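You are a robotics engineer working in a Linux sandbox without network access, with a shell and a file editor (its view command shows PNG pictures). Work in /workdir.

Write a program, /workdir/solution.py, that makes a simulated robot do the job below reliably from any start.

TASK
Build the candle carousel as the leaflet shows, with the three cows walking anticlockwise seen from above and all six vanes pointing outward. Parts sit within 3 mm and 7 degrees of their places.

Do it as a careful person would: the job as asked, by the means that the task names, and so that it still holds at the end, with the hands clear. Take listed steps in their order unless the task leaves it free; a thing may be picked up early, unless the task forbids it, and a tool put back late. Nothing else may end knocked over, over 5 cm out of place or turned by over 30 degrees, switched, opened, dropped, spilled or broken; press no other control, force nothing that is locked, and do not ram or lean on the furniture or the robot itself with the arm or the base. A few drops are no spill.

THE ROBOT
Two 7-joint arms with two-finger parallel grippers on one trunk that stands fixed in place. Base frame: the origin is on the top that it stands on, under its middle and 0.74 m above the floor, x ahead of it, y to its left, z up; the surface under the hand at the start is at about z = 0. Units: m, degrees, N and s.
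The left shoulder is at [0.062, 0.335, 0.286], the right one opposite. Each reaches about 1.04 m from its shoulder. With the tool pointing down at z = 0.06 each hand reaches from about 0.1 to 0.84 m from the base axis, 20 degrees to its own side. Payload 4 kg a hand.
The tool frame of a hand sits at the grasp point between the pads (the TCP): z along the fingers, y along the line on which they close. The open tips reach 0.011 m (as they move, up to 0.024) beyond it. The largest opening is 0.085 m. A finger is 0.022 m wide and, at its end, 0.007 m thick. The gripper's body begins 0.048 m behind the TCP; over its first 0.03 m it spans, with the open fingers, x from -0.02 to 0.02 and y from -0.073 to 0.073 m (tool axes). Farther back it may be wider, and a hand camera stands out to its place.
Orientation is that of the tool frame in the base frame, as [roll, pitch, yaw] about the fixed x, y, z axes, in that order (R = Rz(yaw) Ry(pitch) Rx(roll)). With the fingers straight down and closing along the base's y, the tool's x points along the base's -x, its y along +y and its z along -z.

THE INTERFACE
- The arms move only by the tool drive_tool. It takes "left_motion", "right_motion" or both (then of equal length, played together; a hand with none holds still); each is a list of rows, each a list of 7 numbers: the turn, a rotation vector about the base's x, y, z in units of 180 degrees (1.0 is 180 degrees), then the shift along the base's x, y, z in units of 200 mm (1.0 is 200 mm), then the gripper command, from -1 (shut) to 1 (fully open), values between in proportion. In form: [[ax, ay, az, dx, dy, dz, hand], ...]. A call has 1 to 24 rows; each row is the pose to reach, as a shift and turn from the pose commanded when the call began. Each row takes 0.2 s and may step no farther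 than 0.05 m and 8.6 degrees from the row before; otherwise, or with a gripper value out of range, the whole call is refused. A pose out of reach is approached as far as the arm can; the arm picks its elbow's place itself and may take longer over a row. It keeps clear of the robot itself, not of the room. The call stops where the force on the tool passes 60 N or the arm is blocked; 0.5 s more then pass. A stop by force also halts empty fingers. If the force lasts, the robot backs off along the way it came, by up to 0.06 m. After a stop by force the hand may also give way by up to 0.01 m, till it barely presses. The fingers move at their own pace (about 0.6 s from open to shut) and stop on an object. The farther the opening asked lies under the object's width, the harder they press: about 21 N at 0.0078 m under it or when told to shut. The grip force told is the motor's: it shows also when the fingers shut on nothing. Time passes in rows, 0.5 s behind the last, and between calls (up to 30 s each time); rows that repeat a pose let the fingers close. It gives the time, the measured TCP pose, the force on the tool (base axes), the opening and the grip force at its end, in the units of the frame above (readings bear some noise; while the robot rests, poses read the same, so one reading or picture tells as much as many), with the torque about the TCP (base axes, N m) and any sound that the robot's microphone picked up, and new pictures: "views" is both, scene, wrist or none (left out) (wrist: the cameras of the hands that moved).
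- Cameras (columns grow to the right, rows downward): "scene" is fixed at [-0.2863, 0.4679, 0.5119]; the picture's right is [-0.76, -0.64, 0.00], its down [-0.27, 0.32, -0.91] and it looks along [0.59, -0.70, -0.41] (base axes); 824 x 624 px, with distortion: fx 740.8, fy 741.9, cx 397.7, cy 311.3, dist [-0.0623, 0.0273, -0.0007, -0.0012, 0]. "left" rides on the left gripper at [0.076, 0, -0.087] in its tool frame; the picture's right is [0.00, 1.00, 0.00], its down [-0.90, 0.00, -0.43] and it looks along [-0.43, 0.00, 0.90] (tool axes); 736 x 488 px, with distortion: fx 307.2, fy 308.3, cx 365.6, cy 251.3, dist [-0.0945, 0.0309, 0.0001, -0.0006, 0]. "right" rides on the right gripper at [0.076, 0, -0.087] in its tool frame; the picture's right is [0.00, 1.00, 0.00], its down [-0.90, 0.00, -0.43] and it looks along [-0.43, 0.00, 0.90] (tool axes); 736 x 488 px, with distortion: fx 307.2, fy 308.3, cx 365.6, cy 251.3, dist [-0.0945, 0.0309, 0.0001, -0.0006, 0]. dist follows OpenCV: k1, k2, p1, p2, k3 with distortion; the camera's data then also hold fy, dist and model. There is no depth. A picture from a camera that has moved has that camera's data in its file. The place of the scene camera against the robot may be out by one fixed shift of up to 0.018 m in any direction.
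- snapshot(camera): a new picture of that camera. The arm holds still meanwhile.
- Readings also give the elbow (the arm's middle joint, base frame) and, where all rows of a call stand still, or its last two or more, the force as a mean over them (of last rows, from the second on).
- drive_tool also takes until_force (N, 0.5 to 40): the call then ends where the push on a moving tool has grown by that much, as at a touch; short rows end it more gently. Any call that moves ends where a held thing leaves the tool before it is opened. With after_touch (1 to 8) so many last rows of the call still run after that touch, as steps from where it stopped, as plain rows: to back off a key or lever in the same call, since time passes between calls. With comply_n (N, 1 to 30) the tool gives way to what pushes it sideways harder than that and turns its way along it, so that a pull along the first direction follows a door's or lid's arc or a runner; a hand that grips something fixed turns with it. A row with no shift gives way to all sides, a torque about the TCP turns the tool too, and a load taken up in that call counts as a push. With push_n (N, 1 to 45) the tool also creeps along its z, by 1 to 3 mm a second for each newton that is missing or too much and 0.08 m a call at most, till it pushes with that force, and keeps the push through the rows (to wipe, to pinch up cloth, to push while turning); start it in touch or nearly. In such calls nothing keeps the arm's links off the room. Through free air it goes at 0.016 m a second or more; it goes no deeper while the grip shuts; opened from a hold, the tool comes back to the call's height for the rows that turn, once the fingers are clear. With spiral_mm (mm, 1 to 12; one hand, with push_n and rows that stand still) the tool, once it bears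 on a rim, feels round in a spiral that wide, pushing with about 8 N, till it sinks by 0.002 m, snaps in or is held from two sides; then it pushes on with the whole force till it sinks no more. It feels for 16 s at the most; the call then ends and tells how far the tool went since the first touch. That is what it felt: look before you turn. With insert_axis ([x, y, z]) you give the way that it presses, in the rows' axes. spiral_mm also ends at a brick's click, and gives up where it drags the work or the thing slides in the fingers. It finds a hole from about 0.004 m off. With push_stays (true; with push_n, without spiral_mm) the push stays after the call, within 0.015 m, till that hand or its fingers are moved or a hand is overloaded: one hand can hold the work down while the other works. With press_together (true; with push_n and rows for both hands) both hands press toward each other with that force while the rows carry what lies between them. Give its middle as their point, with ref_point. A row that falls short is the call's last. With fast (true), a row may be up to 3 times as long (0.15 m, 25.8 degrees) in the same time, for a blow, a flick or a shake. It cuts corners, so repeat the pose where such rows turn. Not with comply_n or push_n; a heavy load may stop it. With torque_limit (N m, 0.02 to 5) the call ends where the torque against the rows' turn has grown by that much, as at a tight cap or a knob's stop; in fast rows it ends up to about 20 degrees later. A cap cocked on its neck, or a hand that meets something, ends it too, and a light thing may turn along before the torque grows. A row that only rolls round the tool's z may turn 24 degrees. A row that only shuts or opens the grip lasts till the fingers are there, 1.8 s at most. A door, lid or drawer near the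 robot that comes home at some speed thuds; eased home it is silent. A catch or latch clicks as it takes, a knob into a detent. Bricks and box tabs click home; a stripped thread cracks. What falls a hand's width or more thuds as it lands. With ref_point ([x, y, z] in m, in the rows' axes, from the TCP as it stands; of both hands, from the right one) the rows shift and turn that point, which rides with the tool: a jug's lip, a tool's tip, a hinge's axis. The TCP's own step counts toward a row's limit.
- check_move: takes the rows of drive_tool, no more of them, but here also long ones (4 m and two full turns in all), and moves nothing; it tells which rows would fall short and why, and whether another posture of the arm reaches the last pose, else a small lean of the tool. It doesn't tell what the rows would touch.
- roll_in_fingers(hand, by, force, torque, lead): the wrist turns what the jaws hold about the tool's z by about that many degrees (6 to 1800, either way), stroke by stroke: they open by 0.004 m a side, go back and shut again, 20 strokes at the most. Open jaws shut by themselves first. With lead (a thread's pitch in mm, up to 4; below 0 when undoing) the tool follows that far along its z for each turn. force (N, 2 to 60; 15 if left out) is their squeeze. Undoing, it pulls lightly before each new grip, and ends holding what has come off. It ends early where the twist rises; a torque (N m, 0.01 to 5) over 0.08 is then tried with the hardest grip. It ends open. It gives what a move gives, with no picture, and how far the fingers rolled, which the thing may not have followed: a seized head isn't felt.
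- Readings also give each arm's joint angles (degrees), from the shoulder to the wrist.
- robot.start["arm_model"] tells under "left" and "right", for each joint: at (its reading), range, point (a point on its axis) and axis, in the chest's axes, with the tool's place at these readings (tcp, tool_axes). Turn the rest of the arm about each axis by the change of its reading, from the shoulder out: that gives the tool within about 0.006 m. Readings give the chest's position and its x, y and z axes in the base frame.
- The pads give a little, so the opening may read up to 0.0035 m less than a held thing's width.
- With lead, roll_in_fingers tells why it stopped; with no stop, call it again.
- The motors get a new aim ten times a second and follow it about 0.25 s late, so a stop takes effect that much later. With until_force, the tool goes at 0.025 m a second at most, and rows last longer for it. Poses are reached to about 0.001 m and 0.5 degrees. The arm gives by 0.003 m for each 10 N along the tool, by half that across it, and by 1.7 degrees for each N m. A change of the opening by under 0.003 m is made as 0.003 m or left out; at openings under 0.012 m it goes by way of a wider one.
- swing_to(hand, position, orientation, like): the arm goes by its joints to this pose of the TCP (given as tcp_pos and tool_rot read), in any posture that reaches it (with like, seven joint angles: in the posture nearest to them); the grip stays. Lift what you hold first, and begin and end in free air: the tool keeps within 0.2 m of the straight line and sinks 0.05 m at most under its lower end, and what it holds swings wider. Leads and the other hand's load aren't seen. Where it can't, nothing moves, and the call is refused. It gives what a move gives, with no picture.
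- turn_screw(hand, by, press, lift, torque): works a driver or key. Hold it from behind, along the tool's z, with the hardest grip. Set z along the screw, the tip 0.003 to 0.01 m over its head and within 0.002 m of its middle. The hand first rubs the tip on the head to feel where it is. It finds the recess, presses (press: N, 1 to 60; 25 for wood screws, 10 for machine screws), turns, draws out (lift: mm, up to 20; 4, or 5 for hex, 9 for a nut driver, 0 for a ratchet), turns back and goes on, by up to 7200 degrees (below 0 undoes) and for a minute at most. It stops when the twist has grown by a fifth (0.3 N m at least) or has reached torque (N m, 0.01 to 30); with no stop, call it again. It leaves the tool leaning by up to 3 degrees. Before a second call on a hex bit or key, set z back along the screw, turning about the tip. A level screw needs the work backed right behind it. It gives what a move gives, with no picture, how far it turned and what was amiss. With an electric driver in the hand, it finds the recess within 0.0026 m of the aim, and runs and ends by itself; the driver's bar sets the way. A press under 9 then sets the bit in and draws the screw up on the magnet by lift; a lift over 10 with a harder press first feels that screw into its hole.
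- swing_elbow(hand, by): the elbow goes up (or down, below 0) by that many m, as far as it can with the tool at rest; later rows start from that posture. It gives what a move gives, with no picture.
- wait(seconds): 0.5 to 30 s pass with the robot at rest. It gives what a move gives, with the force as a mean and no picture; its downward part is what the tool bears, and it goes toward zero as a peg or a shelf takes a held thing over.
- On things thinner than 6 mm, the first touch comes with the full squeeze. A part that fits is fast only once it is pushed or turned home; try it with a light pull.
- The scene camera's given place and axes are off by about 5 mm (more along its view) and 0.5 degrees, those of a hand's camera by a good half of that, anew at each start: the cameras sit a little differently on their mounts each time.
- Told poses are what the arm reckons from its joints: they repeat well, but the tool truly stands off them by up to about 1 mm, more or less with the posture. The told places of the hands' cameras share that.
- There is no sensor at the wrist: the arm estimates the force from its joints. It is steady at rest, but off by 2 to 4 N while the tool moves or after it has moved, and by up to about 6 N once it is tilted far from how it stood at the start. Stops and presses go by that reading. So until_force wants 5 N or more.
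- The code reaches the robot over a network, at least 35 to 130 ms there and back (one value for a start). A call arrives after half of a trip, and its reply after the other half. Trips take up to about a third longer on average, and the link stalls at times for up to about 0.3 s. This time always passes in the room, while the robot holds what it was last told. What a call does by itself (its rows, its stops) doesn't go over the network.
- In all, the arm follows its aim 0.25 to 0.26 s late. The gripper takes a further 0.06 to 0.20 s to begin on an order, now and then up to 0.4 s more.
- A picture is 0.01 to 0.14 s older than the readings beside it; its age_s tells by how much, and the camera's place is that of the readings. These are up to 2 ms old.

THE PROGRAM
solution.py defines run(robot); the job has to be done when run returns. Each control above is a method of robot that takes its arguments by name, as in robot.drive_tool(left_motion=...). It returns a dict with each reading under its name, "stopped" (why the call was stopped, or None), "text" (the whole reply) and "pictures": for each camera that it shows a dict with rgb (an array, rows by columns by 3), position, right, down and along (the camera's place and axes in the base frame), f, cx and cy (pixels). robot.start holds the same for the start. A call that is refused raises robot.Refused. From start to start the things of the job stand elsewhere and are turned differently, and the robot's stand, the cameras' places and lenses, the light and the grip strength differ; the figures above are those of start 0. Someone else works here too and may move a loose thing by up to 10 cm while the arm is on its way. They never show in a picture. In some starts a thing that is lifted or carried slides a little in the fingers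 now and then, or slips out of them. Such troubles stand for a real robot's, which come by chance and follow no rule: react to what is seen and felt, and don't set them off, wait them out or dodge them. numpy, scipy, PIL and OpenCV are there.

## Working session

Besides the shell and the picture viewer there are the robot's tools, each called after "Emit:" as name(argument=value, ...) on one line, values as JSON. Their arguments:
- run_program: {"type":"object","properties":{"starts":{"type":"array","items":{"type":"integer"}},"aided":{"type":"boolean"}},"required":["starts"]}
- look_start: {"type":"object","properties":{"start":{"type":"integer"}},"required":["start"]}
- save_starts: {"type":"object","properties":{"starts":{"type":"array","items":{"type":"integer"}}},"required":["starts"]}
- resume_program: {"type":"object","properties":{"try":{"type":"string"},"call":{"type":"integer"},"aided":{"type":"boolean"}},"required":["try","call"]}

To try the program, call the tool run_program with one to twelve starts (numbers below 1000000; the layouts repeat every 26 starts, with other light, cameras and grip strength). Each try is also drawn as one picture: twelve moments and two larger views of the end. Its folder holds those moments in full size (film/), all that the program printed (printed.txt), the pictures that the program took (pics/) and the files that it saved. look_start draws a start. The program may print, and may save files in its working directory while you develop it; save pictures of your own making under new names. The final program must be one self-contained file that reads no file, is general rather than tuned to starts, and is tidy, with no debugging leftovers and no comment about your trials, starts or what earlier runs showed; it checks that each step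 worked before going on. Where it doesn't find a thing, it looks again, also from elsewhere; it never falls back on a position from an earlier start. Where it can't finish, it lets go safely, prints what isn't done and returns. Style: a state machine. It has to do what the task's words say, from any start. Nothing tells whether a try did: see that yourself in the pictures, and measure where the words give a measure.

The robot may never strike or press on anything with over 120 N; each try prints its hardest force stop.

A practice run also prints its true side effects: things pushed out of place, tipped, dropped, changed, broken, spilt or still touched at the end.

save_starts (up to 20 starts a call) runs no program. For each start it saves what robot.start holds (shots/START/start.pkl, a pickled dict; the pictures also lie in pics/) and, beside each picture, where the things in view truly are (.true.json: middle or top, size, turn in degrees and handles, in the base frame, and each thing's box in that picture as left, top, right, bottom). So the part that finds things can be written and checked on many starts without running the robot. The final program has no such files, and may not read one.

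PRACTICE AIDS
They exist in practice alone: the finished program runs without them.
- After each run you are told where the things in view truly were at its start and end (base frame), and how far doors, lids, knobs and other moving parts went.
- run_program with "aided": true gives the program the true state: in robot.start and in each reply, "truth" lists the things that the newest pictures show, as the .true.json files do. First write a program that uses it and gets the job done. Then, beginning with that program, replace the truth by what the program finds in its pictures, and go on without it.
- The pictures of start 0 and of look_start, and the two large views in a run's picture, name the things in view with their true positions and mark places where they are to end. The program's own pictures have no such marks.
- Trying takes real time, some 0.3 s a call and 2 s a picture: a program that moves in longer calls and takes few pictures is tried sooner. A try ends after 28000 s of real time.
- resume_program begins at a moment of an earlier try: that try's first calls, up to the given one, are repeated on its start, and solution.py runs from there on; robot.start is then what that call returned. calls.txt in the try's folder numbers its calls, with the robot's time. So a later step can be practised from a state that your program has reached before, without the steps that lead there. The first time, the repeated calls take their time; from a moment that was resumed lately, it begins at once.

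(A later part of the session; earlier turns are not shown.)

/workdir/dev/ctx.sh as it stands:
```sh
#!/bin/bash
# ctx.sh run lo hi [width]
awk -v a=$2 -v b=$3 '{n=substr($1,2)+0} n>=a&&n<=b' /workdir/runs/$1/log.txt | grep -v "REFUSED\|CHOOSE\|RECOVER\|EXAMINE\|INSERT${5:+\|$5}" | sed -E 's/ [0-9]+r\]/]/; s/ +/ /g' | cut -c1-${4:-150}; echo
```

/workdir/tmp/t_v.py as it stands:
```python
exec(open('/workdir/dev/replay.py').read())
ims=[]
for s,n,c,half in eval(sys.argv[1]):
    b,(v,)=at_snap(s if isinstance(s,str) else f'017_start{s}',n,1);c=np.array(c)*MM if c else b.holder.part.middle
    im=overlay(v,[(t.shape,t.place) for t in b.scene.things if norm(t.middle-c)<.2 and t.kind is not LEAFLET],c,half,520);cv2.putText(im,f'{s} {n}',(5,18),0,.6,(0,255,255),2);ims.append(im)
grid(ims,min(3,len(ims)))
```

View /workdir/tmp/m.png

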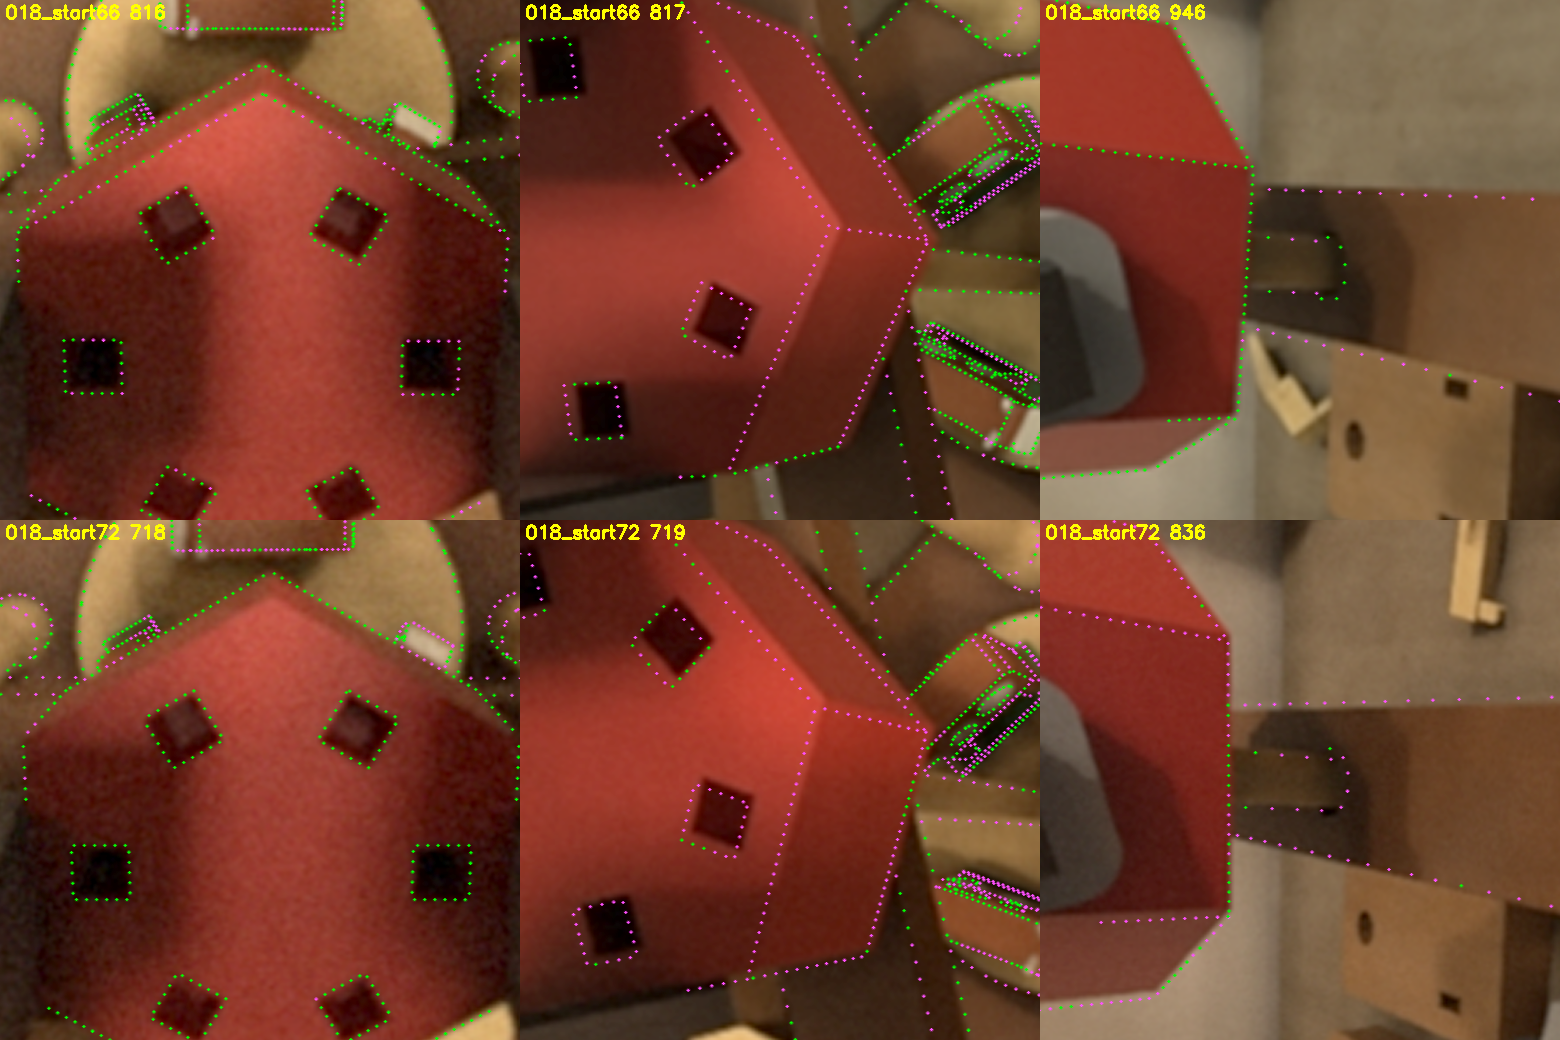

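```bash
cd /workdir && dev/ctx.sh 018_start66 225 350 175; dev/ctx.sh 018_start65 160 290 175 "fine"; dev/ctx.sh 018_start56 160 200 175;  dev/ctx.sh 018_start55 1075 1105 175; dev/ctx.sh 018_start70 630 655 175; dev/ctx.sh 018_start70 1065 1100 175;  dev/ctx.sh 018_start72 300 340 300
```

```text
[235 459s] ENTER cow 0 [0. 0. 0.] IN (0.6 -0.5 0.6 / -0.3 0.0 0.3)
[235 459s] RELEASE 
[239 462s] measure 2 cow (-0.6 0.3 0.1 / 0.0 -0.2 -0.0) s0.72/c0.45 parent (-0.2 0.4 0.2 / 0.1 0.1 0.2) s0.93 | off (-0.1 0.2 0.4 / -0.2 -0.2 0.1)
[239 462s] PICK left cow at [ 228.29 -206.54 20.22] up[ 0. -0.03 1. ] cost 1.84 w42 o56 z[ 0. 0.26 -0.97] x[ 0. -0.97 -0.26] tip[ 2.35 0.78 19.2 ]
[243 474s] sight cow (-0.2 1.0 0.5 / 1.7 -0.8 0.2) s0.78/c0.53 s0.51/c0.21
[248 481s] measure 1 cow (-0.2 0.0 0.1 / 0.4 0.5 -0.1) s0.79/c0.53
[248 481s] CARRY seat 3 cost 0.62 w42 o56 z[ 0.01 0.25 -0.97] x[ 0. -0.97 -0.25] tip[ 2.61 1.11 18.9 ]
[255 493s] measure 2 cow (-0.2 -0.4 -0.3 / -0.7 0.2 -0.4) s0.76/c0.30 parent (-0.7 -0.5 -0.1 / 0.0 -0.1 -0.0) s0.92 | off (0.4 1.0 29.1 / -0.7 0.2 -0.5)
[258 496s] measure 2 cow (-0.1 0.2 -0.1 / -0.3 -0.1 -0.0) s0.77/c0.07 parent (0.1 0.3 -0.1 / 0.1 -0.0 -0.1) s0.90 | off (-0.1 -0.0 17.1 / -0.4 -0.3 0.1)
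[261 498s] fine 2 cow (-0.3 0.1 0.0 / 0.3 0.1 -0.0) s0.75/c0.00 parent (-0.0 0.1 -0.2 / -0.0 0.0 0.0) s0.90 | off (-0.1 0.3 12.9 / 0.5 -0.1 0.0)
[262 499s] STOPPED drive_tool stopped in row 1 (left hand): the held thing left the tool; the commanded pose is now the measured one 
[262 499s] TROUBLE the cow slipped in the left hand
[264 502s] SURVEY 
[320 626s] PICK left cow at [302.34 -92.06 49.35] up[-0.91 -0. 0.42] cost 4.07 w12 o18 z[ 0.5 0. -0.87] x[0.87 0. 0.5 ] tip[ 1.83 0. 19.9 ]
[324 642s] sight cow (-0.7 0.2 -0.3 / 1.0 0.9 0.7) s0.73/c0.66 s0.70/c0.54
[329 651s] measure 1 cow (-0.8 -0.1 0.6 / 0.7 2.8 -0.2) s0.75/c0.07
[329 651s] CARRY seat 3 cost 1.73 w12 o16 z[ 0.54 -0.01 -0.84] x[0.84 0.01 0.54] tip[ 1.84 0.42 19.04]
[337 667s] measure 2 cow (0.8 0.3 2.1 / -1.0 -2.6 0.3) s0.78/c-0.07 parent (-0.3 0.5 0.0 / -0.2 -0.1 0.2) s0.88 | off (1.9 -0.6 140.6 / -0.9 -2.7 0.2)
[341 674s] measure 2 cow (0.4 -0.0 -0.9 / -0.2 -0.4 0.6) s0.76/c0.07 parent (-0.1 -0.1 0.2 / 0.1 -0.1 -0.0) s0.86 | off (0.6 0.3 16.2 / -0.4 -0.7 0.8)
[344 677s] fine 2 cow (0.2 -0.1 0.2 / -0.0 0.1 -0.2) s0.74/c0.00 parent (0.0 -0.2 -0.0 / -0.0 -0.0 0.1) s0.87 | off (-0.6 -0.2 12.7 / 0.2 0.4 -0.3)
[347 678s] fine 2 cow (0.0 -0.2 -0.0 / -0.3 -0.0 -0.0) s0.75/c0.00 parent (-0.0 -0.0 0.1 / -0.0 0.0 -0.0) s0.87 | off (0.1 0.2 12.6 / -0.4 0.2 -0.3)

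[167 329s] measure 2 cow (-0.2 -0.0 0.1 / 0.2 -0.0 -0.1) s0.72/c0.57 parent (-0.0 -1.5 0.3 / -0.0 -0.1 0.2) s0.89 | off (1.4 0.4 28.4 / 0.5 0.1 -0.0)
[170 332s] measure 2 cow (0.2 0.1 0.5 / 0.3 0.2 0.4) s0.73/c0.53 parent (0.2 0.2 0.2 / -0.0 -0.0 -0.0) s0.89 | off (-0.1 0.4 17.2 / 0.3 0.4 0.3)
[190 348s] ENTER cow 0 [0. 0. 0.] IN (-0.1 -1.0 -0.3 / 0.1 -0.1 0.2)
[190 348s] RELEASE 
[194 351s] measure 2 cow (-0.2 1.0 0.6 / -0.0 -0.3 -0.0) s0.76/c0.52 parent (0.1 -0.0 -0.1 / 0.0 -0.0 0.1) s0.91 | off (-0.3 0.1 0.4 / 0.1 -0.4 0.1)
[194 351s] PICK left cow at [ 230.03 -233.27 19.71] up[-0. 0.01 1. ] cost 1.94 w12 o26 z[ 0.5 0. -0.87] x[0.87 0. 0.5 ] tip[-6.83 0. 14.9 ]
[203 382s] sight cow (0.6 0.7 2.0 / -0.1 0.3 0.8) s0.80/c0.54 s0.76/c0.54
[208 389s] measure 1 cow (1.4 -0.5 3.5 / 0.2 -6.8 0.9) s0.77/c-0.10
[208 389s] CARRY seat 3 cost 1.20 w12 o16 z[ 0.39 -0.01 -0.92] x[ 0.92 -0.01 0.39] tip[-6.96 0.25 12.24]
[214 406s] measure 2 cow (0.8 -0.6 0.1 / -0.1 -0.6 -0.4) s0.76/c0.06 parent (-0.1 0.6 0.1 / -0.2 0.1 -0.1) s0.88 | off (1.3 -1.0 139.6 / 0.2 -0.6 -0.5)
[218 413s] measure 2 cow (1.6 0.1 -2.1 / -0.5 3.5 0.6) s0.63/c-0.20 parent (-0.2 -0.3 0.6 / -0.1 0.1 0.1) s0.85 | off (1.0 0.3 14.3 / -0.3 3.4 0.5)
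[225 419s] ENTER cow 0 [0. 0. 0.] rim (0.9 0.5 12.6 / -0.2 0.5 0.3)
[227 419s] measure 2 cow (-0.0 -0.5 0.2 / 0.1 -0.3 0.0) s0.69/c-0.17 parent (0.2 -0.0 -0.2 / -0.1 -0.0 -1.3) s0.86 | off (1.4 -0.1 12.9 / 0.0 0.3 1.6)
[237 426s] ENTER cow 0 [0. 0. 0.] rim (-0.4 0.0 12.9 / -0.3 0.5 0.4)
[239 426s] measure 2 cow (1.8 0.1 1.3 / 0.7 -1.8 -0.4) s0.66/c-0.17 parent (-0.1 -0.3 0.1 / -0.0 -0.0 -1.6) s0.89 | off (2.2 0.5 14.1 / 0.5 -1.3 1.7)
[257 441s] ENTER cow 0 [0.52 0.47 0. ] rim (-2.4 0.7 12.0 / -0.3 1.6 -0.1)
[259 441s] measure 2 cow (-3.7 0.0 -2.6 / 0.5 3.8 -1.5) s0.68/c-0.27 parent (-0.0 -0.1 0.0 / -0.2 0.0 -1.1) s0.89 | off (-5.6 0.7 9.3 / 0.3 5.5 -0.4)
[279 456s] ENTER cow 0 [-0.52 -0.47 0. ] IN (-1.3 -0.7 -0.7 / -0.1 -0.1 0.2)
[279 456s] RELEASE 
[283 459s] measure 2 cow (1.1 0.7 0.3 / 0.2 0.0 -0.7) s0.73/c0.41 parent (-0.1 -0.1 -0.4 / 0.2 0.0 -0.3) s0.90 | off (0.0 0.1 0.1 / -0.1 -0.2 -0.3)
[283 459s] PICK right cow at [ 356.88 -445.03 18.9 ] up[0.03 0.04 1. ] cost 9.42 w12 o26 z[-0.26 0. -0.97] x[ 0.97 0. -0.26] tip[-4.78 0. 17.1 ]

[162 327s] measure 2 cow (0.0 -0.7 0.2 / 0.2 -0.1 -1.2) s0.77/c0.18 parent (0.1 0.3 0.1 / -0.1 -0.1 0.1) s0.88 | off (-0.3 -0.7 17.0 / 0.1 -0.1 -1.3)
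[165 329s] fine 2 cow (-0.3 -0.2 -0.3 / -0.3 0.0 -0.0) s0.76/c0.00 parent (-0.2 -0.2 -0.1 / -0.0 0.0 -0.0) s0.88 | off (-0.1 0.3 12.8 / -0.2 -0.2 -0.3)
[179 340s] ENTER cow 0 [0. 0. 0.] IN (0.5 -1.0 -0.2 / -0.3 -0.1 -0.2)
[179 340s] RELEASE 
[183 343s] measure 2 cow (0.3 0.5 0.3 / -0.4 -0.4 -0.0) s0.80/c0.56 parent (0.6 0.6 -0.2 / 0.1 -0.1 0.4) s0.90 | off (-0.1 0.1 0.3 / -0.6 -0.4 -0.6)
[183 343s] PICK right cow at [ 307.9 -235.23 6.22] up[ 0.01 1. -0.04] cost 7.19 w35 o41 z[ 0. -0.97 -0.26] x[ 0. 0.26 -0.97] tip[-3.3 1.33 -5.49]
[189 368s] sight cow (0.1 0.8 0.0 / -0.1 0.6 1.4) s0.81/c0.91 s0.58/c0.33
[191 372s] STOPPED drive_tool stopped in row 10 (right hand): the force on the tool changed by as much as was asked; the commanded pose now lies on the row's line, as far alon
[192 373s] STOPPED drive_tool stopped in row 2 (right hand): the force on the tool changed by as much as was asked; the commanded pose now lies on the row's line, as far along
[192 373s] TROUBLE the right hand met something
[193 374s] SURVEY 

[1079 1576s] measure 1 vane (0.2 0.5 -0.2 / 0.4 -0.4 0.1) s0.85/c0.80
[1090 1586s] sight vane (15.1 1.6 18.6 / 13.3 60.5 17.2) s0.53/c0.91 s0.43/c0.92 s0.48/c0.93
[1090 1586s] PICK left vane at [141.38 -57.22 19.49] up[-0.41 -0.37 0.83] cost 8.76 w10 o24 z[ 0.5 0. -0.87] x[0.87 0. 0.5 ] tip[8.75 0. 1.92]
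[1094 1603s] sight vane (6.4 -6.7 -2.8 / -2.8 0.7 5.6) s0.66/c0.94 s0.69/c0.97 s0.75/c0.98
[1094 1603s] PICK left vane at [135.45 -60.05 15.25] up[-0.46 -0.36 0.81] cost 8.66 w10 o24 z[ 0.5 0. -0.87] x[0.87 0. 0.5 ] tip[7.75 0. 3.65]
[1095 1603s] sight vane (0.4 -0.1 -1.6 / -0.3 -0.3 -0.1) s0.66/c0.96 s0.73/c0.98 s0.74/c0.98
[1098 1619s] TROUBLE the left hand shut to 0 mm instead of 10
[1100 1622s] SURVEY 

[634 919s] ENTER hub 0 [0. 0. 0.] IN (0.5 -0.2 0.7 / -0.2 -0.1 0.0)
[634 919s] RELEASE 
[638 922s] measure 2 hub (-0.2 0.1 -0.4 / 0.3 -0.0 0.0) s0.95/c0.88 parent (-0.2 0.2 -0.4 / 0.2 0.1 -0.0) s0.90 | off (0.1 -0.2 0.7 / -0.1 -0.1 0.1)
[638 922s] PICK left vane at [ 125.35 -198.72 14.78] up[-0.29 -0.5 0.82] cost 1.80 w10 o24 z[ 0. 0. -1.] x[-1. 0. 0.] tip[6.25 0. 3.25]
[645 955s] sight vane (-0.8 -1.5 3.5 / -0.5 5.7 -1.4) s0.61/c0.69 s0.61/c0.74 s0.61/c0.72
[648 961s] TROUBLE the left hand shut to 0 mm instead of 10
[650 963s] SURVEY 

[1076 1673s] ENTER vane 0 [ 0.47 -0.52 0. ] IN (1.2 -0.3 -0.7 / 0.6 -0.3 0.3)
[1076 1673s] RELEASE 
[1080 1676s] measure 2 vane (0.4 0.3 0.6 / -0.2 6.6 -0.6) s0.87/c0.87 parent (-0.1 -0.1 -0.2 / 1.9 1.8 0.1) s0.82 | off (0.4 -0.1 1.0 / 0.9 3.8 -0.3)
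[1080 1676s] PICK left vane at [ 128.57 -201.99 7.98] up[ 0.01 0.32 -0.95] cost 10.34 w6 o20 z[0. 0. 1.] x[ 0. -1. 0.] tip[ 0. 0. -4.25]
[1087 1708s] sight vane (-0.6 0.4 -1.4 / 0.2 -0.6 0.5) s0.88/c0.96 s0.67/c0.94 s0.66/c0.95
[1092 1716s] measure 1 vane (0.0 0.2 -0.3 / 0.2 -0.0 -0.0) s0.85/c0.76
[1092 1716s] PASS_ON cost 8.62 w2 o16 z[-1. 0. 0.] x[-0. -0.88 -0.47] tip[55. 0. 10.2]
[1094 1730s] STOPPED swing_to stopped (left hand): the held thing left the tool; the commanded pose is now the measured one [51.152037676274105, 27.316958953538787, -53.597740
[1094 1730s] TROUBLE the vane slipped in the left hand
[1096 1732s] SURVEY 

[303 632s] measure 2 cow (0.9 0.1 -1.0 / 0.5 1.7 0.7) s0.71/c0.49
[306 636s] measure 2 cow (-0.1 -0.6 -0.6 / -0.2 0.6 -0.8) s0.68/c0.53
[311 643s] measure 1 cow (-0.2 -0.4 0.7 / -3.1 -0.3 -1.2) s0.63/c0.40
[311 643s] PASS_ON cost 4.44 w42 o56 z[ 0. 0.26 -0.97] x[ 0. -0.97 -0.26] tip[ 2.35 -3.28 15.01]
[317 662s] measure 2 cow (0.9 0.4 0.1 / 1.4 -1.0 0.1) s0.65/c0.34
[320 666s] measure 2 cow (-0.6 0.9 1.7 / 3.2 0.2 1.5) s0.71/c0.35
[325 673s] measure 1 cow (0.2 -0.2 -0.1 / 0.7 0.2 -0.0) s0.71/c0.41
[325 673s] CARRY seat 3 cost 0.90 w42 o56 z[ 0.01 0.25 -0.97] x[-0. -0.97 -0.25] tip[ 1.67 -2.73 15.25]
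[331 692s] TROUBLE the right arm did not get where it was sent
[333 693s] measure 1 cow (-0.9 0.7 0.0 / -0.0 -0.6 -0.1) s0.72/c0.22
[333 693s] CARRY seat 3 cost 0.71 w42 o56 z[-0. 0.25 -0.97] x[-0. -0.97 -0.25] tip[ 2.7 -3.3 15.11]
[339 704s] measure 2 cow (-0.4 -0.2 -0.3 / -0.7 0.1 -0.1) s0.73/c0.40 parent (-0.4 0.2 -0.3 / 0.1 -0.0 -0.0) s0.91 | off (0.5 -0.3 29.0 / -0.9 -0.1 0.0)
```

```bash
cd /workdir && dev/ctx.sh 018_start59 735 835 185; dev/ctx.sh 018_start67 1040 1140 185; dev/ctx.sh 018_start69 800 1230 185; dev/ctx.sh 018_start72 1165 1255 185
```

```text
[738 1114s] measure 2 vane (0.9 0.5 -0.1 / 0.6 2.6 1.1) s0.80/c0.54 parent (-0.2 -0.2 0.4 / 0.1 -0.2 -0.0) s0.97 | off (1.1 1.6 27.8 / 0.3 2.4 1.0)
[741 1116s] measure 2 vane (0.0 0.3 -0.4 / 0.3 -0.1 0.1) s0.82/c0.38 parent (0.3 -0.0 -0.3 / -0.0 0.1 0.1) s0.93 | off (-0.1 0.1 17.1 / 0.2 -0.1 -0.1)
[744 1118s] fine 2 vane (0.2 -0.2 0.4 / 0.1 -0.2 0.3) s0.81/c0.00 parent (-0.1 -0.0 0.0 / -0.0 -0.1 -0.1) s0.94 | off (0.8 0.9 12.0 / 0.3 -0.3 0.2)
[747 1120s] fine 2 vane (0.2 0.2 -0.2 / 0.0 0.2 -0.3) s0.79/c0.00 parent (0.1 -0.0 0.1 / 0.1 0.0 0.0) s0.94 | off (-0.3 -0.5 13.2 / -0.1 0.3 -0.0)
[750 1121s] fine 2 vane (0.0 0.1 -0.1 / 0.1 -0.1 -0.0) s0.81/c0.00 parent (0.0 -0.0 -0.0 / -0.0 0.0 0.0) s0.94 | off (-0.2 -0.3 12.8 / -0.0 0.2 -0.1)
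[753 1123s] fine 2 vane (-0.2 0.0 0.1 / -0.1 0.1 -0.0) s0.80/c0.00 parent (0.0 0.0 0.0 / -0.0 -0.0 -0.0) s0.93 | off (-0.1 -0.1 12.7 / -0.1 0.3 -0.1)
[767 1134s] ENTER vane 0 [0. 0. 0.] IN (-0.2 -0.5 -0.7 / -0.0 0.2 -0.1)
[767 1134s] RELEASE 
[771 1136s] measure 2 vane (0.9 -0.4 3.0 / -0.2 7.2 0.1) s0.59/c0.54 parent (-0.4 0.2 0.0 / 1.8 0.6 -0.3) s0.91 | off (0.2 -0.3 2.9 / -0.5 5.5 0.3) s0.59/c0.54+0.91
[771 1136s] TROUBLE the vane does not sit in its place
[771 1136s] SURVEY 
[823 1262s] PICK left vane at [ 216.81 -203.57 9.21] up[ 0.11 -0.96 0.25] cost 7.38 w77 o85 z[ 0. 0.97 -0.26] x[ 0. -0.26 -0.97] tip[33.45 0.48 8.22]
[826 1293s] sight vane (0.3 -1.0 0.7 / 0.3 0.1 0.8) s0.83/c0.96 s0.56/c0.35 s0.53/c0.38
[831 1300s] measure 1 vane (-0.8 -1.7 -0.6 / 0.9 0.0 0.7) s0.88/c0.88
[831 1300s] PASS_ON cost 10.03 w2 o16 z[ 0. -0.88 -0.47] x[-1. 0. 0.] tip[55. 0. 10.2]

[1043 1608s] measure 2 vane (0.8 -0.6 0.8 / 0.2 0.4 -0.2) s0.85/c0.65 parent (1.0 -0.4 -0.3 / -0.4 -0.4 0.2) s0.87 | off (2.7 -0.9 39.6 / -0.3 0.5 -0.5)
[1046 1610s] measure 2 vane (-0.1 -0.2 -0.1 / -0.2 -0.0 0.0) s0.81/c0.52 parent (-0.1 0.2 0.1 / 0.2 -0.0 0.1) s0.86 | off (0.2 -0.6 16.5 / -0.4 -0.3 0.0)
[1049 1612s] fine 2 vane (0.1 0.1 0.0 / 0.1 -0.1 0.0) s0.81/c0.00 parent (-0.0 -0.1 0.0 / 0.1 0.1 -0.1) s0.86 | off (0.9 -0.2 12.3 / 0.4 -0.3 0.2)
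[1052 1614s] fine 2 vane (0.0 -0.1 -0.0 / -0.4 0.2 -0.3) s0.79/c0.00 parent (-0.1 -0.1 -0.0 / -0.0 -0.1 0.0) s0.87 | off (-0.4 0.8 12.6 / -0.2 0.4 -0.1)
[1055 1616s] fine 2 vane (-0.2 0.1 0.2 / 0.3 -0.2 0.3) s0.80/c0.00 parent (0.1 -0.1 0.0 / 0.1 0.2 -0.1) s0.86 | off (0.5 -0.7 12.2 / 0.4 -0.2 0.2)
[1058 1618s] fine 2 vane (0.3 -0.1 -0.0 / -0.0 0.0 0.1) s0.80/c0.00 parent (0.0 -0.0 0.1 / -0.1 -0.0 0.1) s0.86 | off (0.1 0.1 13.2 / 0.3 -0.1 0.2)
[1072 1629s] ENTER vane 0 [0. 0. 0.] IN (0.2 0.1 -0.1 / 0.3 0.1 0.3)
[1072 1629s] RELEASE 
[1076 1632s] measure 2 vane (1.7 -0.7 2.3 / -0.9 8.4 0.3) s0.67/c0.72 parent (0.0 0.5 -0.5 / 2.2 -1.5 0.4) s0.85 | off (1.1 -0.5 3.6 / -0.8 5.8 0.2)
[1076 1632s] TROUBLE the vane does not sit in its place
[1076 1632s] SURVEY 
[1137 1770s] FINISH 
[1139 1802s] END 16

[803 1189s] measure 2 vane (1.1 -0.6 0.3 / -0.0 4.7 0.6) s0.86/c0.87 parent (-0.1 0.0 -0.2 / 1.7 0.9 0.3) s0.94 | off (0.3 0.1 0.6 / -0.0 3.1 0.2)
[803 1189s] PICK left vane at [127.46 43.52 21.26] up[ 0.37 -0.41 -0.83] cost 5.43 w2 o16 z[-0.26 0.85 0.45] x[-0.97 -0.23 -0.12] tip[55. 0. 10.2]
[810 1222s] sight vane (0.8 4.6 13.9 / 160.5 -7.0 5.2) s0.33/c0.76 s0.51/c0.79 s0.43/c0.93
[810 1222s] PICK right vane at [130.19 40.97 16.53] up[0.34 0.08 0.94] cost 1.51 w10 o24 z[-0.26 0. -0.97] x[-0.97 0. 0.26] tip[6.12 0. 5.77]
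[815 1240s] sight vane (0.0 0.0 0.0 / 0.0 0.0 0.0) s0.49/c0.27 s0.47/c0.40 s0.46/c0.41
[815 1240s] TROUBLE the vane is not where it was expected
[815 1240s] SURVEY 
[865 1360s] PICK right vane at [131.13 41.04 17.84] up[0.32 0.06 0.95] cost 1.38 w10 o24 z[-0.26 0. -0.97] x[-0.97 0. 0.26] tip[6.12 0. 5.77]
[871 1391s] sight vane (0.0 0.0 0.0 / 0.0 0.0 0.0) s0.49/c0.39 s0.48/c0.50 s0.47/c0.55
[871 1391s] TROUBLE the vane is not where it was expected
[871 1391s] SURVEY 
[921 1503s] PICK right vane at [131.99 41.3 18.88] up[ 0.31 -0.01 0.95] cost 1.32 w10 o24 z[-0.26 0. -0.97] x[-0.97 0. 0.26] tip[6.12 0. 5.77]
[927 1541s] sight vane (0.0 0.0 0.0 / 0.0 0.0 0.0) s0.44/c0.37 s0.47/c0.40 s0.49/c0.56
[927 1541s] TROUBLE the vane is not where it was expected
[927 1541s] SURVEY 
[981 1669s] PICK right vane at [131.99 40.83 18.99] up[ 0.29 -0.02 0.96] cost 1.35 w10 o24 z[-0.26 0. -0.97] x[-0.97 0. 0.26] tip[6.12 0. 5.77]
[987 1708s] sight vane (-2.2 2.6 0.9 / 0.2 6.3 -6.2) s0.51/c0.46 s0.53/c0.53 s0.51/c0.55
[992 1715s] measure 1 vane (-0.3 -0.2 0.4 / 1.4 0.8 0.0) s0.56/c0.10 s0.56/c0.10 s0.58/c0.67
[992 1715s] CARRY seat 13 cost 0.60 w13 o24 z[-0.25 -0.02 -0.97] x[-0.97 0.01 0.25] tip[6.32 0.63 5.64]
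[999 1732s] measure 2 vane (0.0 0.0 0.0 / 0.0 0.0 0.0) s0.56/c0.10 parent (0.0 0.0 0.0 / -0.0 -0.0 0.0) s0.94 | off (0.3 -0.8 28.7 / -0.0 0.1 -0.1) s0.37/c-0.13+0.94 s0.40/c0.26+0.94
[999 1732s] TROUBLE the vane cannot be made out
[1001 1735s] measure 1 vane (0.5 4.4 1.8 / -2.8 0.4 6.7) s0.53/c0.31 s0.53/c0.31 s0.41/c0.80
[1001 1735s] CARRY seat 13 cost 0.92 w13 o24 z[-0.24 0.06 -0.97] x[-0.96 0.11 0.24] tip[ 5.57 -4.42 3.73]
[1007 1748s] measure 2 vane (0.0 0.0 0.0 / 0.0 0.0 0.0) s0.53/c0.31 parent (0.0 0.0 0.0 / -0.0 -0.0 0.0) s0.94 | off (0.9 3.6 30.5 / -2.9 0.5 6.6) s0.45/c0.14+0.92 s0.41/c0.15+0.91
[1007 1748s] TROUBLE the vane cannot be made out
[1009 1751s] measure 1 vane (0.4 -0.0 -1.6 / -0.2 -1.6 0.1) s0.57/c0.34 s0.57/c0.34 s0.55/c0.89
[1009 1751s] CARRY seat 13 cost 0.66 w13 o24 z[-0.26 0.06 -0.96] x[-0.96 0.11 0.27] tip[ 5.34 -4.41 5.17]
[1018 1771s] measure 2 vane (0.4 0.4 -2.6 / -2.2 -2.6 -0.9) s0.49/c-0.13 parent (0.1 0.0 0.7 / -0.2 0.3 -0.2) s0.86 | off (2.0 4.2 25.4 / -5.3 -3.5 6.1) s0.49/c-0.13+0.86 s0.49/c-0.11+0
[1021 1774s] measure 2 vane (0.0 0.0 0.0 / 0.0 0.0 0.0) s0.49/c-0.13 parent (0.0 0.0 0.0 / 0.0 0.0 -0.0) s0.86 | off (0.2 -0.2 16.4 / 0.1 -0.0 0.4) s0.49/c0.15+0.89 s0.42/c0.40+0.84
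[1021 1774s] TROUBLE the vane cannot be made out
[1024 1778s] measure 1 vane (4.3 -1.1 -5.8 / -2.6 -0.3 0.7) s0.57/c0.53 s0.57/c0.53 s0.52/c0.45
[1024 1778s] LAY_DOWN 
[1030 1791s] measure 1 vane (-0.5 2.0 3.0 / 16.3 -3.7 -0.8) s0.57/c0.45 s0.57/c0.45 s0.54/c0.50
[1043 1804s] SURVEY 
[1099 1927s] PICK right vane at [ 119.24 -219.56 10.41] up[ 0.08 -0.96 0.25] cost 6.11 w2 o16 z[-0.26 0.85 0.45] x[0.97 0.23 0.12] tip[56.55 -5.12 7.48]
[1105 1974s] sight vane (-0.5 0.5 -1.2 / 0.6 0.1 -0.3) s0.86/c0.66 s0.54/c0.03 s0.56/c0.33
[1110 1981s] measure 1 vane (-0.4 -0.7 -0.3 / -0.1 -0.1 0.7) s0.76/c0.55
[1110 1981s] PASS_ON cost 4.13 w10 o24 z[-0.26 0. -0.97] x[-0.97 0. 0.26] tip[6.12 0. 5.77]
[1118 2001s] measure 2 vane (-0.1 0.2 0.5 / -0.0 -0.1 -0.3) s0.83/c0.94
[1121 2004s] measure 2 vane (-0.4 0.0 0.6 / 0.1 -0.4 0.2) s0.82/c0.93
[1126 2010s] measure 1 vane (-0.4 -0.0 1.7 / 1.1 -0.3 1.9) s0.77/c0.51
[1126 2010s] CARRY seat 13 cost 0.95 w10 o24 z[-0.27 -0. -0.96] x[-0.96 0.04 0.27] tip[6.49 0. 3.64]
[1136 2037s] measure 2 vane (1.4 0.3 -0.7 / -0.8 0.4 -1.8) s0.82/c0.36 parent (-0.8 -0.5 0.3 / -0.1 0.1 -0.2) s0.93 | off (1.3 -0.1 27.2 / -0.8 0.4 -1.4)
[1139 2039s] measure 2 vane (-0.0 -0.4 0.6 / -0.1 -0.1 0.1) s0.87/c0.33 parent (0.1 0.4 0.1 / 0.1 0.1 -0.0) s0.93 | off (1.0 -0.2 16.3 / 0.2 0.2 -0.1)
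[1142 2041s] fine 2 vane (0.2 0.0 -0.3 / -0.0 0.0 0.0) s0.86/c0.00 parent (-0.1 -0.1 -0.1 / 0.1 -0.0 0.1) s0.92 | off (-0.3 0.6 12.8 / -0.2 -0.3 0.4)
[1145 2042s] fine 2 vane (-0.0 -0.0 -0.2 / 0.1 0.0 -0.1) s0.85/c0.00 parent (-0.0 0.2 -0.1 / -0.1 0.1 -0.1) s0.92 | off (-0.4 -0.4 13.1 / -0.3 0.3 -0.1)
[1148 2044s] fine 2 vane (0.2 0.1 -0.4 / 0.1 -0.1 0.2) s0.87/c0.00 parent (-0.0 -0.2 -0.1 / 0.1 -0.1 0.0) s0.92 | off (0.0 0.0 12.8 / 0.4 -0.4 0.0)
[1162 2055s] ENTER vane 0 [0. 0. 0.] IN (-0.1 0.5 -1.0 / 0.4 -0.3 0.0)
[1162 2055s] RELEASE 
[1166 2057s] measure 2 vane (1.1 -0.8 4.0 / -1.0 8.7 -0.2) s0.67/c0.44 parent (0.1 0.0 -0.7 / -0.1 -2.3 -0.3) s0.90 | off (-0.0 -0.2 4.5 / -0.8 6.0 0.1)
[1166 2057s] TROUBLE the vane does not sit in its place
[1166 2057s] SURVEY 
[1227 2193s] PICK left vane at [166.4 109.16 11.52] up[ 0.09 -0.96 0.26] cost 7.34 w2 o16 z[0.26 0.85 0.45] x[ 0.97 -0.23 -0.12] tip[53.45 -5.12 7.48]

[1170 1750s] measure 2 vane (0.1 1.1 -0.0 / 0.5 -0.0 0.3) s0.77/c0.58 parent (-0.1 -0.3 -0.4 / 0.1 -0.4 -0.3) s0.82 | off (2.4 1.0 38.7 / 0.7 0.2 0.4)
[1173 1752s] measure 2 vane (0.1 0.1 0.3 / 0.2 -0.1 0.0) s0.81/c0.69 parent (-0.1 -0.2 -0.1 / -0.2 0.2 0.3) s0.82 | off (0.1 0.1 16.8 / 0.3 -0.3 -0.3)
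[1176 1755s] fine 2 vane (0.1 -0.1 -0.2 / -0.1 0.0 -0.2) s0.79/c0.00 parent (0.2 0.2 0.0 / -0.1 0.1 0.0) s0.82 | off (0.1 -0.1 12.9 / -0.4 0.1 0.0)
[1190 1767s] ENTER vane 0 [0. 0. 0.] IN (-0.3 -0.4 -0.9 / -0.6 0.3 0.0)
[1190 1767s] RELEASE 
[1194 1771s] measure 2 vane (1.8 0.9 -1.7 / 0.9 2.4 -0.6) s0.63/c0.79 parent (0.1 0.0 0.9 / -2.4 0.9 -0.2) s0.83 | off (0.5 0.3 -2.7 / 0.7 0.2 -0.4)
[1194 1771s] TROUBLE the vane does not sit in its place
[1194 1771s] SURVEY 
[1248 1894s] PICK left vane at [433.07 283.44 10.74] up[ 0.09 -0.96 0.26] cost 7.43 w2 o16 z[0.26 0.85 0.45] x[ 0.97 -0.23 -0.12] tip[53.45 -5.12 7.48]
[1251 1928s] sight vane (0.2 0.6 -0.5 / 1.4 -0.1 0.1) s0.86/c0.71 s0.59/c0.27 s0.50/c0.47
```

```bash
cd /workdir && export OPENBLAS_NUM_THREADS=1; sed -n 120,184p src/f_colour.py; sed -n 118,192p src/f_find.py; grep -n "LAY_DOWN" -B3 -A4 runs/018_start69/log.txt | head -24 | cut -c1-200; python3 tmp/t_v.py "[('018_start69',810,(130,42,15),.06),('018_start69',871,(130,42,15),.06),('018_start69',999,None,.06),('018_start55',1090,(138,-58,15),.06),('018_start55',1095,(138,-58,15),.06),('018_start70',645,(125,-199,15),.06)]"
```

```text
            score += (weights * found) @ self.areas * depth ** 2
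            sighted += (weights * (np.abs(found) > 0.02)) @ self.areas * depth ** 2
        return score, sighted

    def rate(self, thing):
        (thing.score,), (sighted,) = self(thing.place[None])
        thing.cover = thing.score / (sighted + 2e-5)


def distinct(kind, places, count, apart=0.004):
    """The first places that differ from those before them."""
    marks = kind.shape.middle + kind.shape.radius * 0.6 * np.array([Z, -Z, X, Y][:4 if kind.symmetry == 1 else 2])
    spots = np.einsum("nij,kj->nki", places[:, :3, :3], marks) + places[:, None, :3, 3]
    chosen, free = [], np.ones(len(places), bool)
    while free.any() and len(chosen) < count:
        chosen.append(np.argmax(free))
        free &= norm(spots - spots[chosen[-1]]).max(1) > apart
    return chosen


def search(kind, belief, judge, tries):
    """The places that the colours speak for most, found by narrowing down a random crowd."""
    random = np.random.default_rng(1)
    points = kind.shape.points[ConvexHull(kind.shape.points).vertices]

    def rated(places):
        places[:, 2, 3] -= np.minimum((places[:, 2, :3] @ points.T).min(1) + places[:, 2, 3] + MM, 0)
        return judge(places)[0] - 2e-6 * len(judge.windows) * (belief.miss(places) ** 2).sum(1)

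    places = belief.varied(np.tile(belief.place, (tries, 1, 1)), 9, random)
    places[0] = belief.place
    for share, children, step in ((1 / 12, 8, 4), (1 / 24, 10, 3), (1 / 50, 14, 2.2), (1 / 100, 20, 1.6), (0, 30, 1.1), (0, 30, 0.7), (0, 30, 0.5)):
        judge.focus(step * 0.6 * MM)
        places = places[np.argsort(-rated(places))[:tries // 4]]
        places = places[distinct(kind, places, max(round(tries * share), 4), 0.005)]
        spread = np.repeat([step * MM / (0.45 * kind.shape.radius), step * MM], 3)
        for _ in range(2):
            brood = belief.varied(np.repeat(places, children, 0), spread * 0.8, random)
            brood[::children] = places
            best = rated(brood).reshape(-1, children).argmax(1)
            places = brood[best + children * np.arange(len(places))]
    scores = rated(places)
    order = np.argsort(-scores)
    return places[order][scores[order] >= scores.max() - 0.2 * abs(scores.max())]


def recognise(kind, belief, views, known, tries=600):
    """The thing at its best place within the belief, with how well its colours and its edges fit there.
    With no tries, only the edges draw it from the believed place."""
    judge = Judge(kind.shape, belief, views, known)
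    if not judge.windows:
        return None
    options, places = [], list(search(kind, belief, judge, tries)) if tries else [belief.place]
    if belief.spread[:3].min() > 0.6:
        places += [place @ twin for place in places[:2] for twin in kind.twins]
    for place in places:
        thing = Thing(kind, place)
        near = Belief(place, 6, 3 * MM, shift(thing.middle)) if belief.spread[:3].max() > 0.6 else belief
        fit([thing], [near], views, known, ROUGH[1:])
        judge.rate(thing)
        options.append(thing)
    most = max([abs(thing.score) for thing in options] + [1e-9])
    return max(options, key=lambda thing: 0.6 * thing.score / most + thing.support)




def anyhow(kind, point, metres):
    """The belief in a thing that lies in any way with its middle near a point."""
    return Belief(shift(point - kind.shape.middle), 120, metres, shift(point))


def nearest_views(views, point, count):
    views = [view for view in views if view.sees(view.project(point[None])[0])[0] and view.project(point)[1] > 0.05]
    return sorted(views, key=lambda view: norm(view.pose[:3, 3] - point))[:count]


def seeds(kind, views, known, heights, count, upright_only=False):
    """Points where unexplained paint of this kind is thickest."""
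    size = 0.02 if kind is PLATTER else 0.004
    volume = chart(views, [HIDE, GREEN] if kind is COW else kind.shape.colours[:1], heights, known)
    volume = ndimage.gaussian_filter(volume.mean(0, keepdims=True) if upright_only else volume, (0, size / CELL, size / CELL))
    volume[:, taken(thing for thing in known if thing.kind is LEAFLET)] = -1
    volume[:, GRID[..., 1] > min([thing.place[1, 3] - 0.04 for thing in known if thing.kind is PANE_RACK] + [1])] = -1
    return [point + heights[k] * Z for score, k, point in peaks(volume, count, 0.025) if score > -0.6]


def hunches(kind, views, known):
    """Beliefs to try for a loose part: first as it usually stands, then lying in any way, at last high up."""
    if kind in (PILLAR, CANDLE):
        heights = TRAY_TOP * MM + kind.shape.points[:, 2].max() * np.array([0.15, 0.4, 0.65, 0.9])
        for point in seeds(kind, views, known, heights, 3, True):
            yield Belief(shift((*point[:2], TRAY_TOP * MM)), (0.15, 0.15, 0.01), (3 * MM, 3 * MM, 0.2 * MM)), 100
    if kind is PLATTER:
        for point in seeds(kind, views, known, [0.02, 0.03, 0.04], 2):
            yield Belief(shift((*point[:2], 0.022)), (13, 13, 0.01), 6 * MM), 3000
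            yield Belief(shift((*point[:2], 0.02)), (16, 16, 0.01), 5 * MM), 8000
            yield Belief(shift(point), 120, 10 * MM), 6000
        return
    for heights, count in (((0.006, 0.018, 0.03, 0.045), 4), (np.arange(0.06, 0.2, 0.015), 2)):
        for point in seeds(kind, views, known, heights, count):
            yield anyhow(kind, point, 0.3 * kind.shape.radius), 3000


def convincing(thing):
    return thing is not None and thing.support > (0.7 if thing.kind is PLATTER else 0.55) and merit(thing) > 0


def merit(thing):
    """How much better a thing fits than a wrong guess would. No candle stands on its tip."""
    if thing is None or thing.kind is CANDLE and thing.place[2, 2] < -0.8:
        return -9
    return thing.cover + thing.support - {COW: 1.0, CANDLE: 1.0, CROSSBAR: 1.1}.get(thing.kind, 1.3)


def find_loose(kind, views, known):
    """One more part of this kind that rests on something, or None."""
    best, ground = None, join([TABLE] + [thing.solids() for thing in known if thing.kind not in (LEAFLET, PANE_RACK)])
    for belief, tries in hunches(kind, views, known):
        thing = recognise(kind, belief, nearest_views(views, apply(belief.place, kind.shape.middle), 6), known, tries)
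        if thing and kind is PLATTER:
            find_turn([thing], views, known)
            track([thing], [Belief(thing.place, 2, 2.5 * MM)], nearest_views(views, thing.place[:3, 3], 8), known)
        if thing and clearance(kind.solids, thing.place, ground)[0] < 15 * MM:
            best = max(best, thing, key=merit)
        if convincing(best):
            return best
    return best if merit(best) > -0.3 else None


CALIBRATION = ((16, 7), (12, 5), (8, 4), (6, 3), (4, 2))


def calibrate(things, views, known, stages):
    """Fit things and cameras together, which tells how the cameras sit on the hands."""
    beliefs = [standing(thing.place, 3, 3 * MM) if thing.shape.colours[0] in (DARK, BROWN) else Belief(thing.place, 0.2 if not thing.kind.symmetry else 3, MM)
               for thing in things]
    others = [thing for thing in known if thing not in things and thing.kind is not LEAFLET]
    fit(things, beliefs, views, others, stages, loose_lenses=True)
    fit(things, beliefs, views, others, FINE, views, True)
4-[53 159s 374r]   sight vane (0.0 0.3 0.3 / 0.4 -0.2 -0.1) s0.74/c0.98 s0.60/c0.98 s0.62/c0.98
5-[57 165s 382r] EXAMINE 
6-[58 165s 384r]   measure 1 vane (-0.6 -0.6 1.3 / -0.5 0.1 0.4) s0.79/c0.56
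7:[58 165s 384r] LAY_DOWN 
8-[61 171s 397r]   measure 1 vane (-0.5 0.1 0.5 / 0.2 1.0 -0.7) s0.77/c0.54
9-[69 180s 417r]   sight vane (-2.1 -1.8 1.1 / -148.5 -22.0 -25.7) s0.56/c0.73 s0.57/c0.88 s0.53/c0.82
10-[69 180s 417r] CHOOSE 
11-[69 180s 419r] PICK left vane ASIDE at [342.68 -17.1   10.34] up[ 0.09 -0.97  0.24] cost 2.08 w12 o26 z[0. 1. 0.] x[-1.  0.  0.] tip[16.   0.5  6.2]
12-[73 187s 431r]   sight vane (0.2 -0.6 0.5 / 0.6 0.3 0.1) s0.91/c0.88 s0.62/c0.40 s0.54/c0.32
13-[77 193s 441r] EXAMINE 
14-[78 193s 443r]   measure 1 vane (0.2 0.3 0.3 / -0.1 0.2 -0.7) s0.82/c0.34
15:[78 193s 443r] LAY_DOWN 
16-[82 203s 466r]   measure 1 vane (0.3 -1.7 0.3 / 0.8 0.1 1.7) s0.83/c0.19
17-[91 211s 486r]   sight vane (0.9 1.4 -0.3 / 0.0 0.4 0.1) s0.90/c0.90 s0.55/c0.60 s0.56/c0.60
18-[91 211s 486r] CHOOSE 
19-[91 211s 488r] PICK left platter at [182.42 149.07  85.44] up[0.32 0.1  0.94] cost 1.00 w8 o22 z[ 0.  0. -1.] x[-0.26 -0.97  0.  ] tip[  0.   0. 100.]
--
157-[565 890s 2031r]   sight vane (0.6 -0.5 0.0 / -0.6 0.3 -0.1) s0.85/c0.87 s0.53/c0.27 s0.67/c0.47
158-[569 896s 2040r] EXAMINE 
159-[570 896s 2042r]   measure 1 vane (-1.3 -0.5 -1.0 / 0.3 -0.4 0.2) s0.88/c0.73
160:[570 896s 2042r] LAY_DOWN 
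161-[573 901s 2055r]   measure 1 vane (0.2 4.7 0.2 / 0.8 -0.2 -1.2) s0.83/c0.77
162-[583 911s 2073r]   sight vane (4.1 3.9 -5.2 / 71.3 6.6 10.3) s0.82/c0.98 s0.53/c0.95 s0.54/c0.95
163-[583 911s 2073r] CHOOSE 
```

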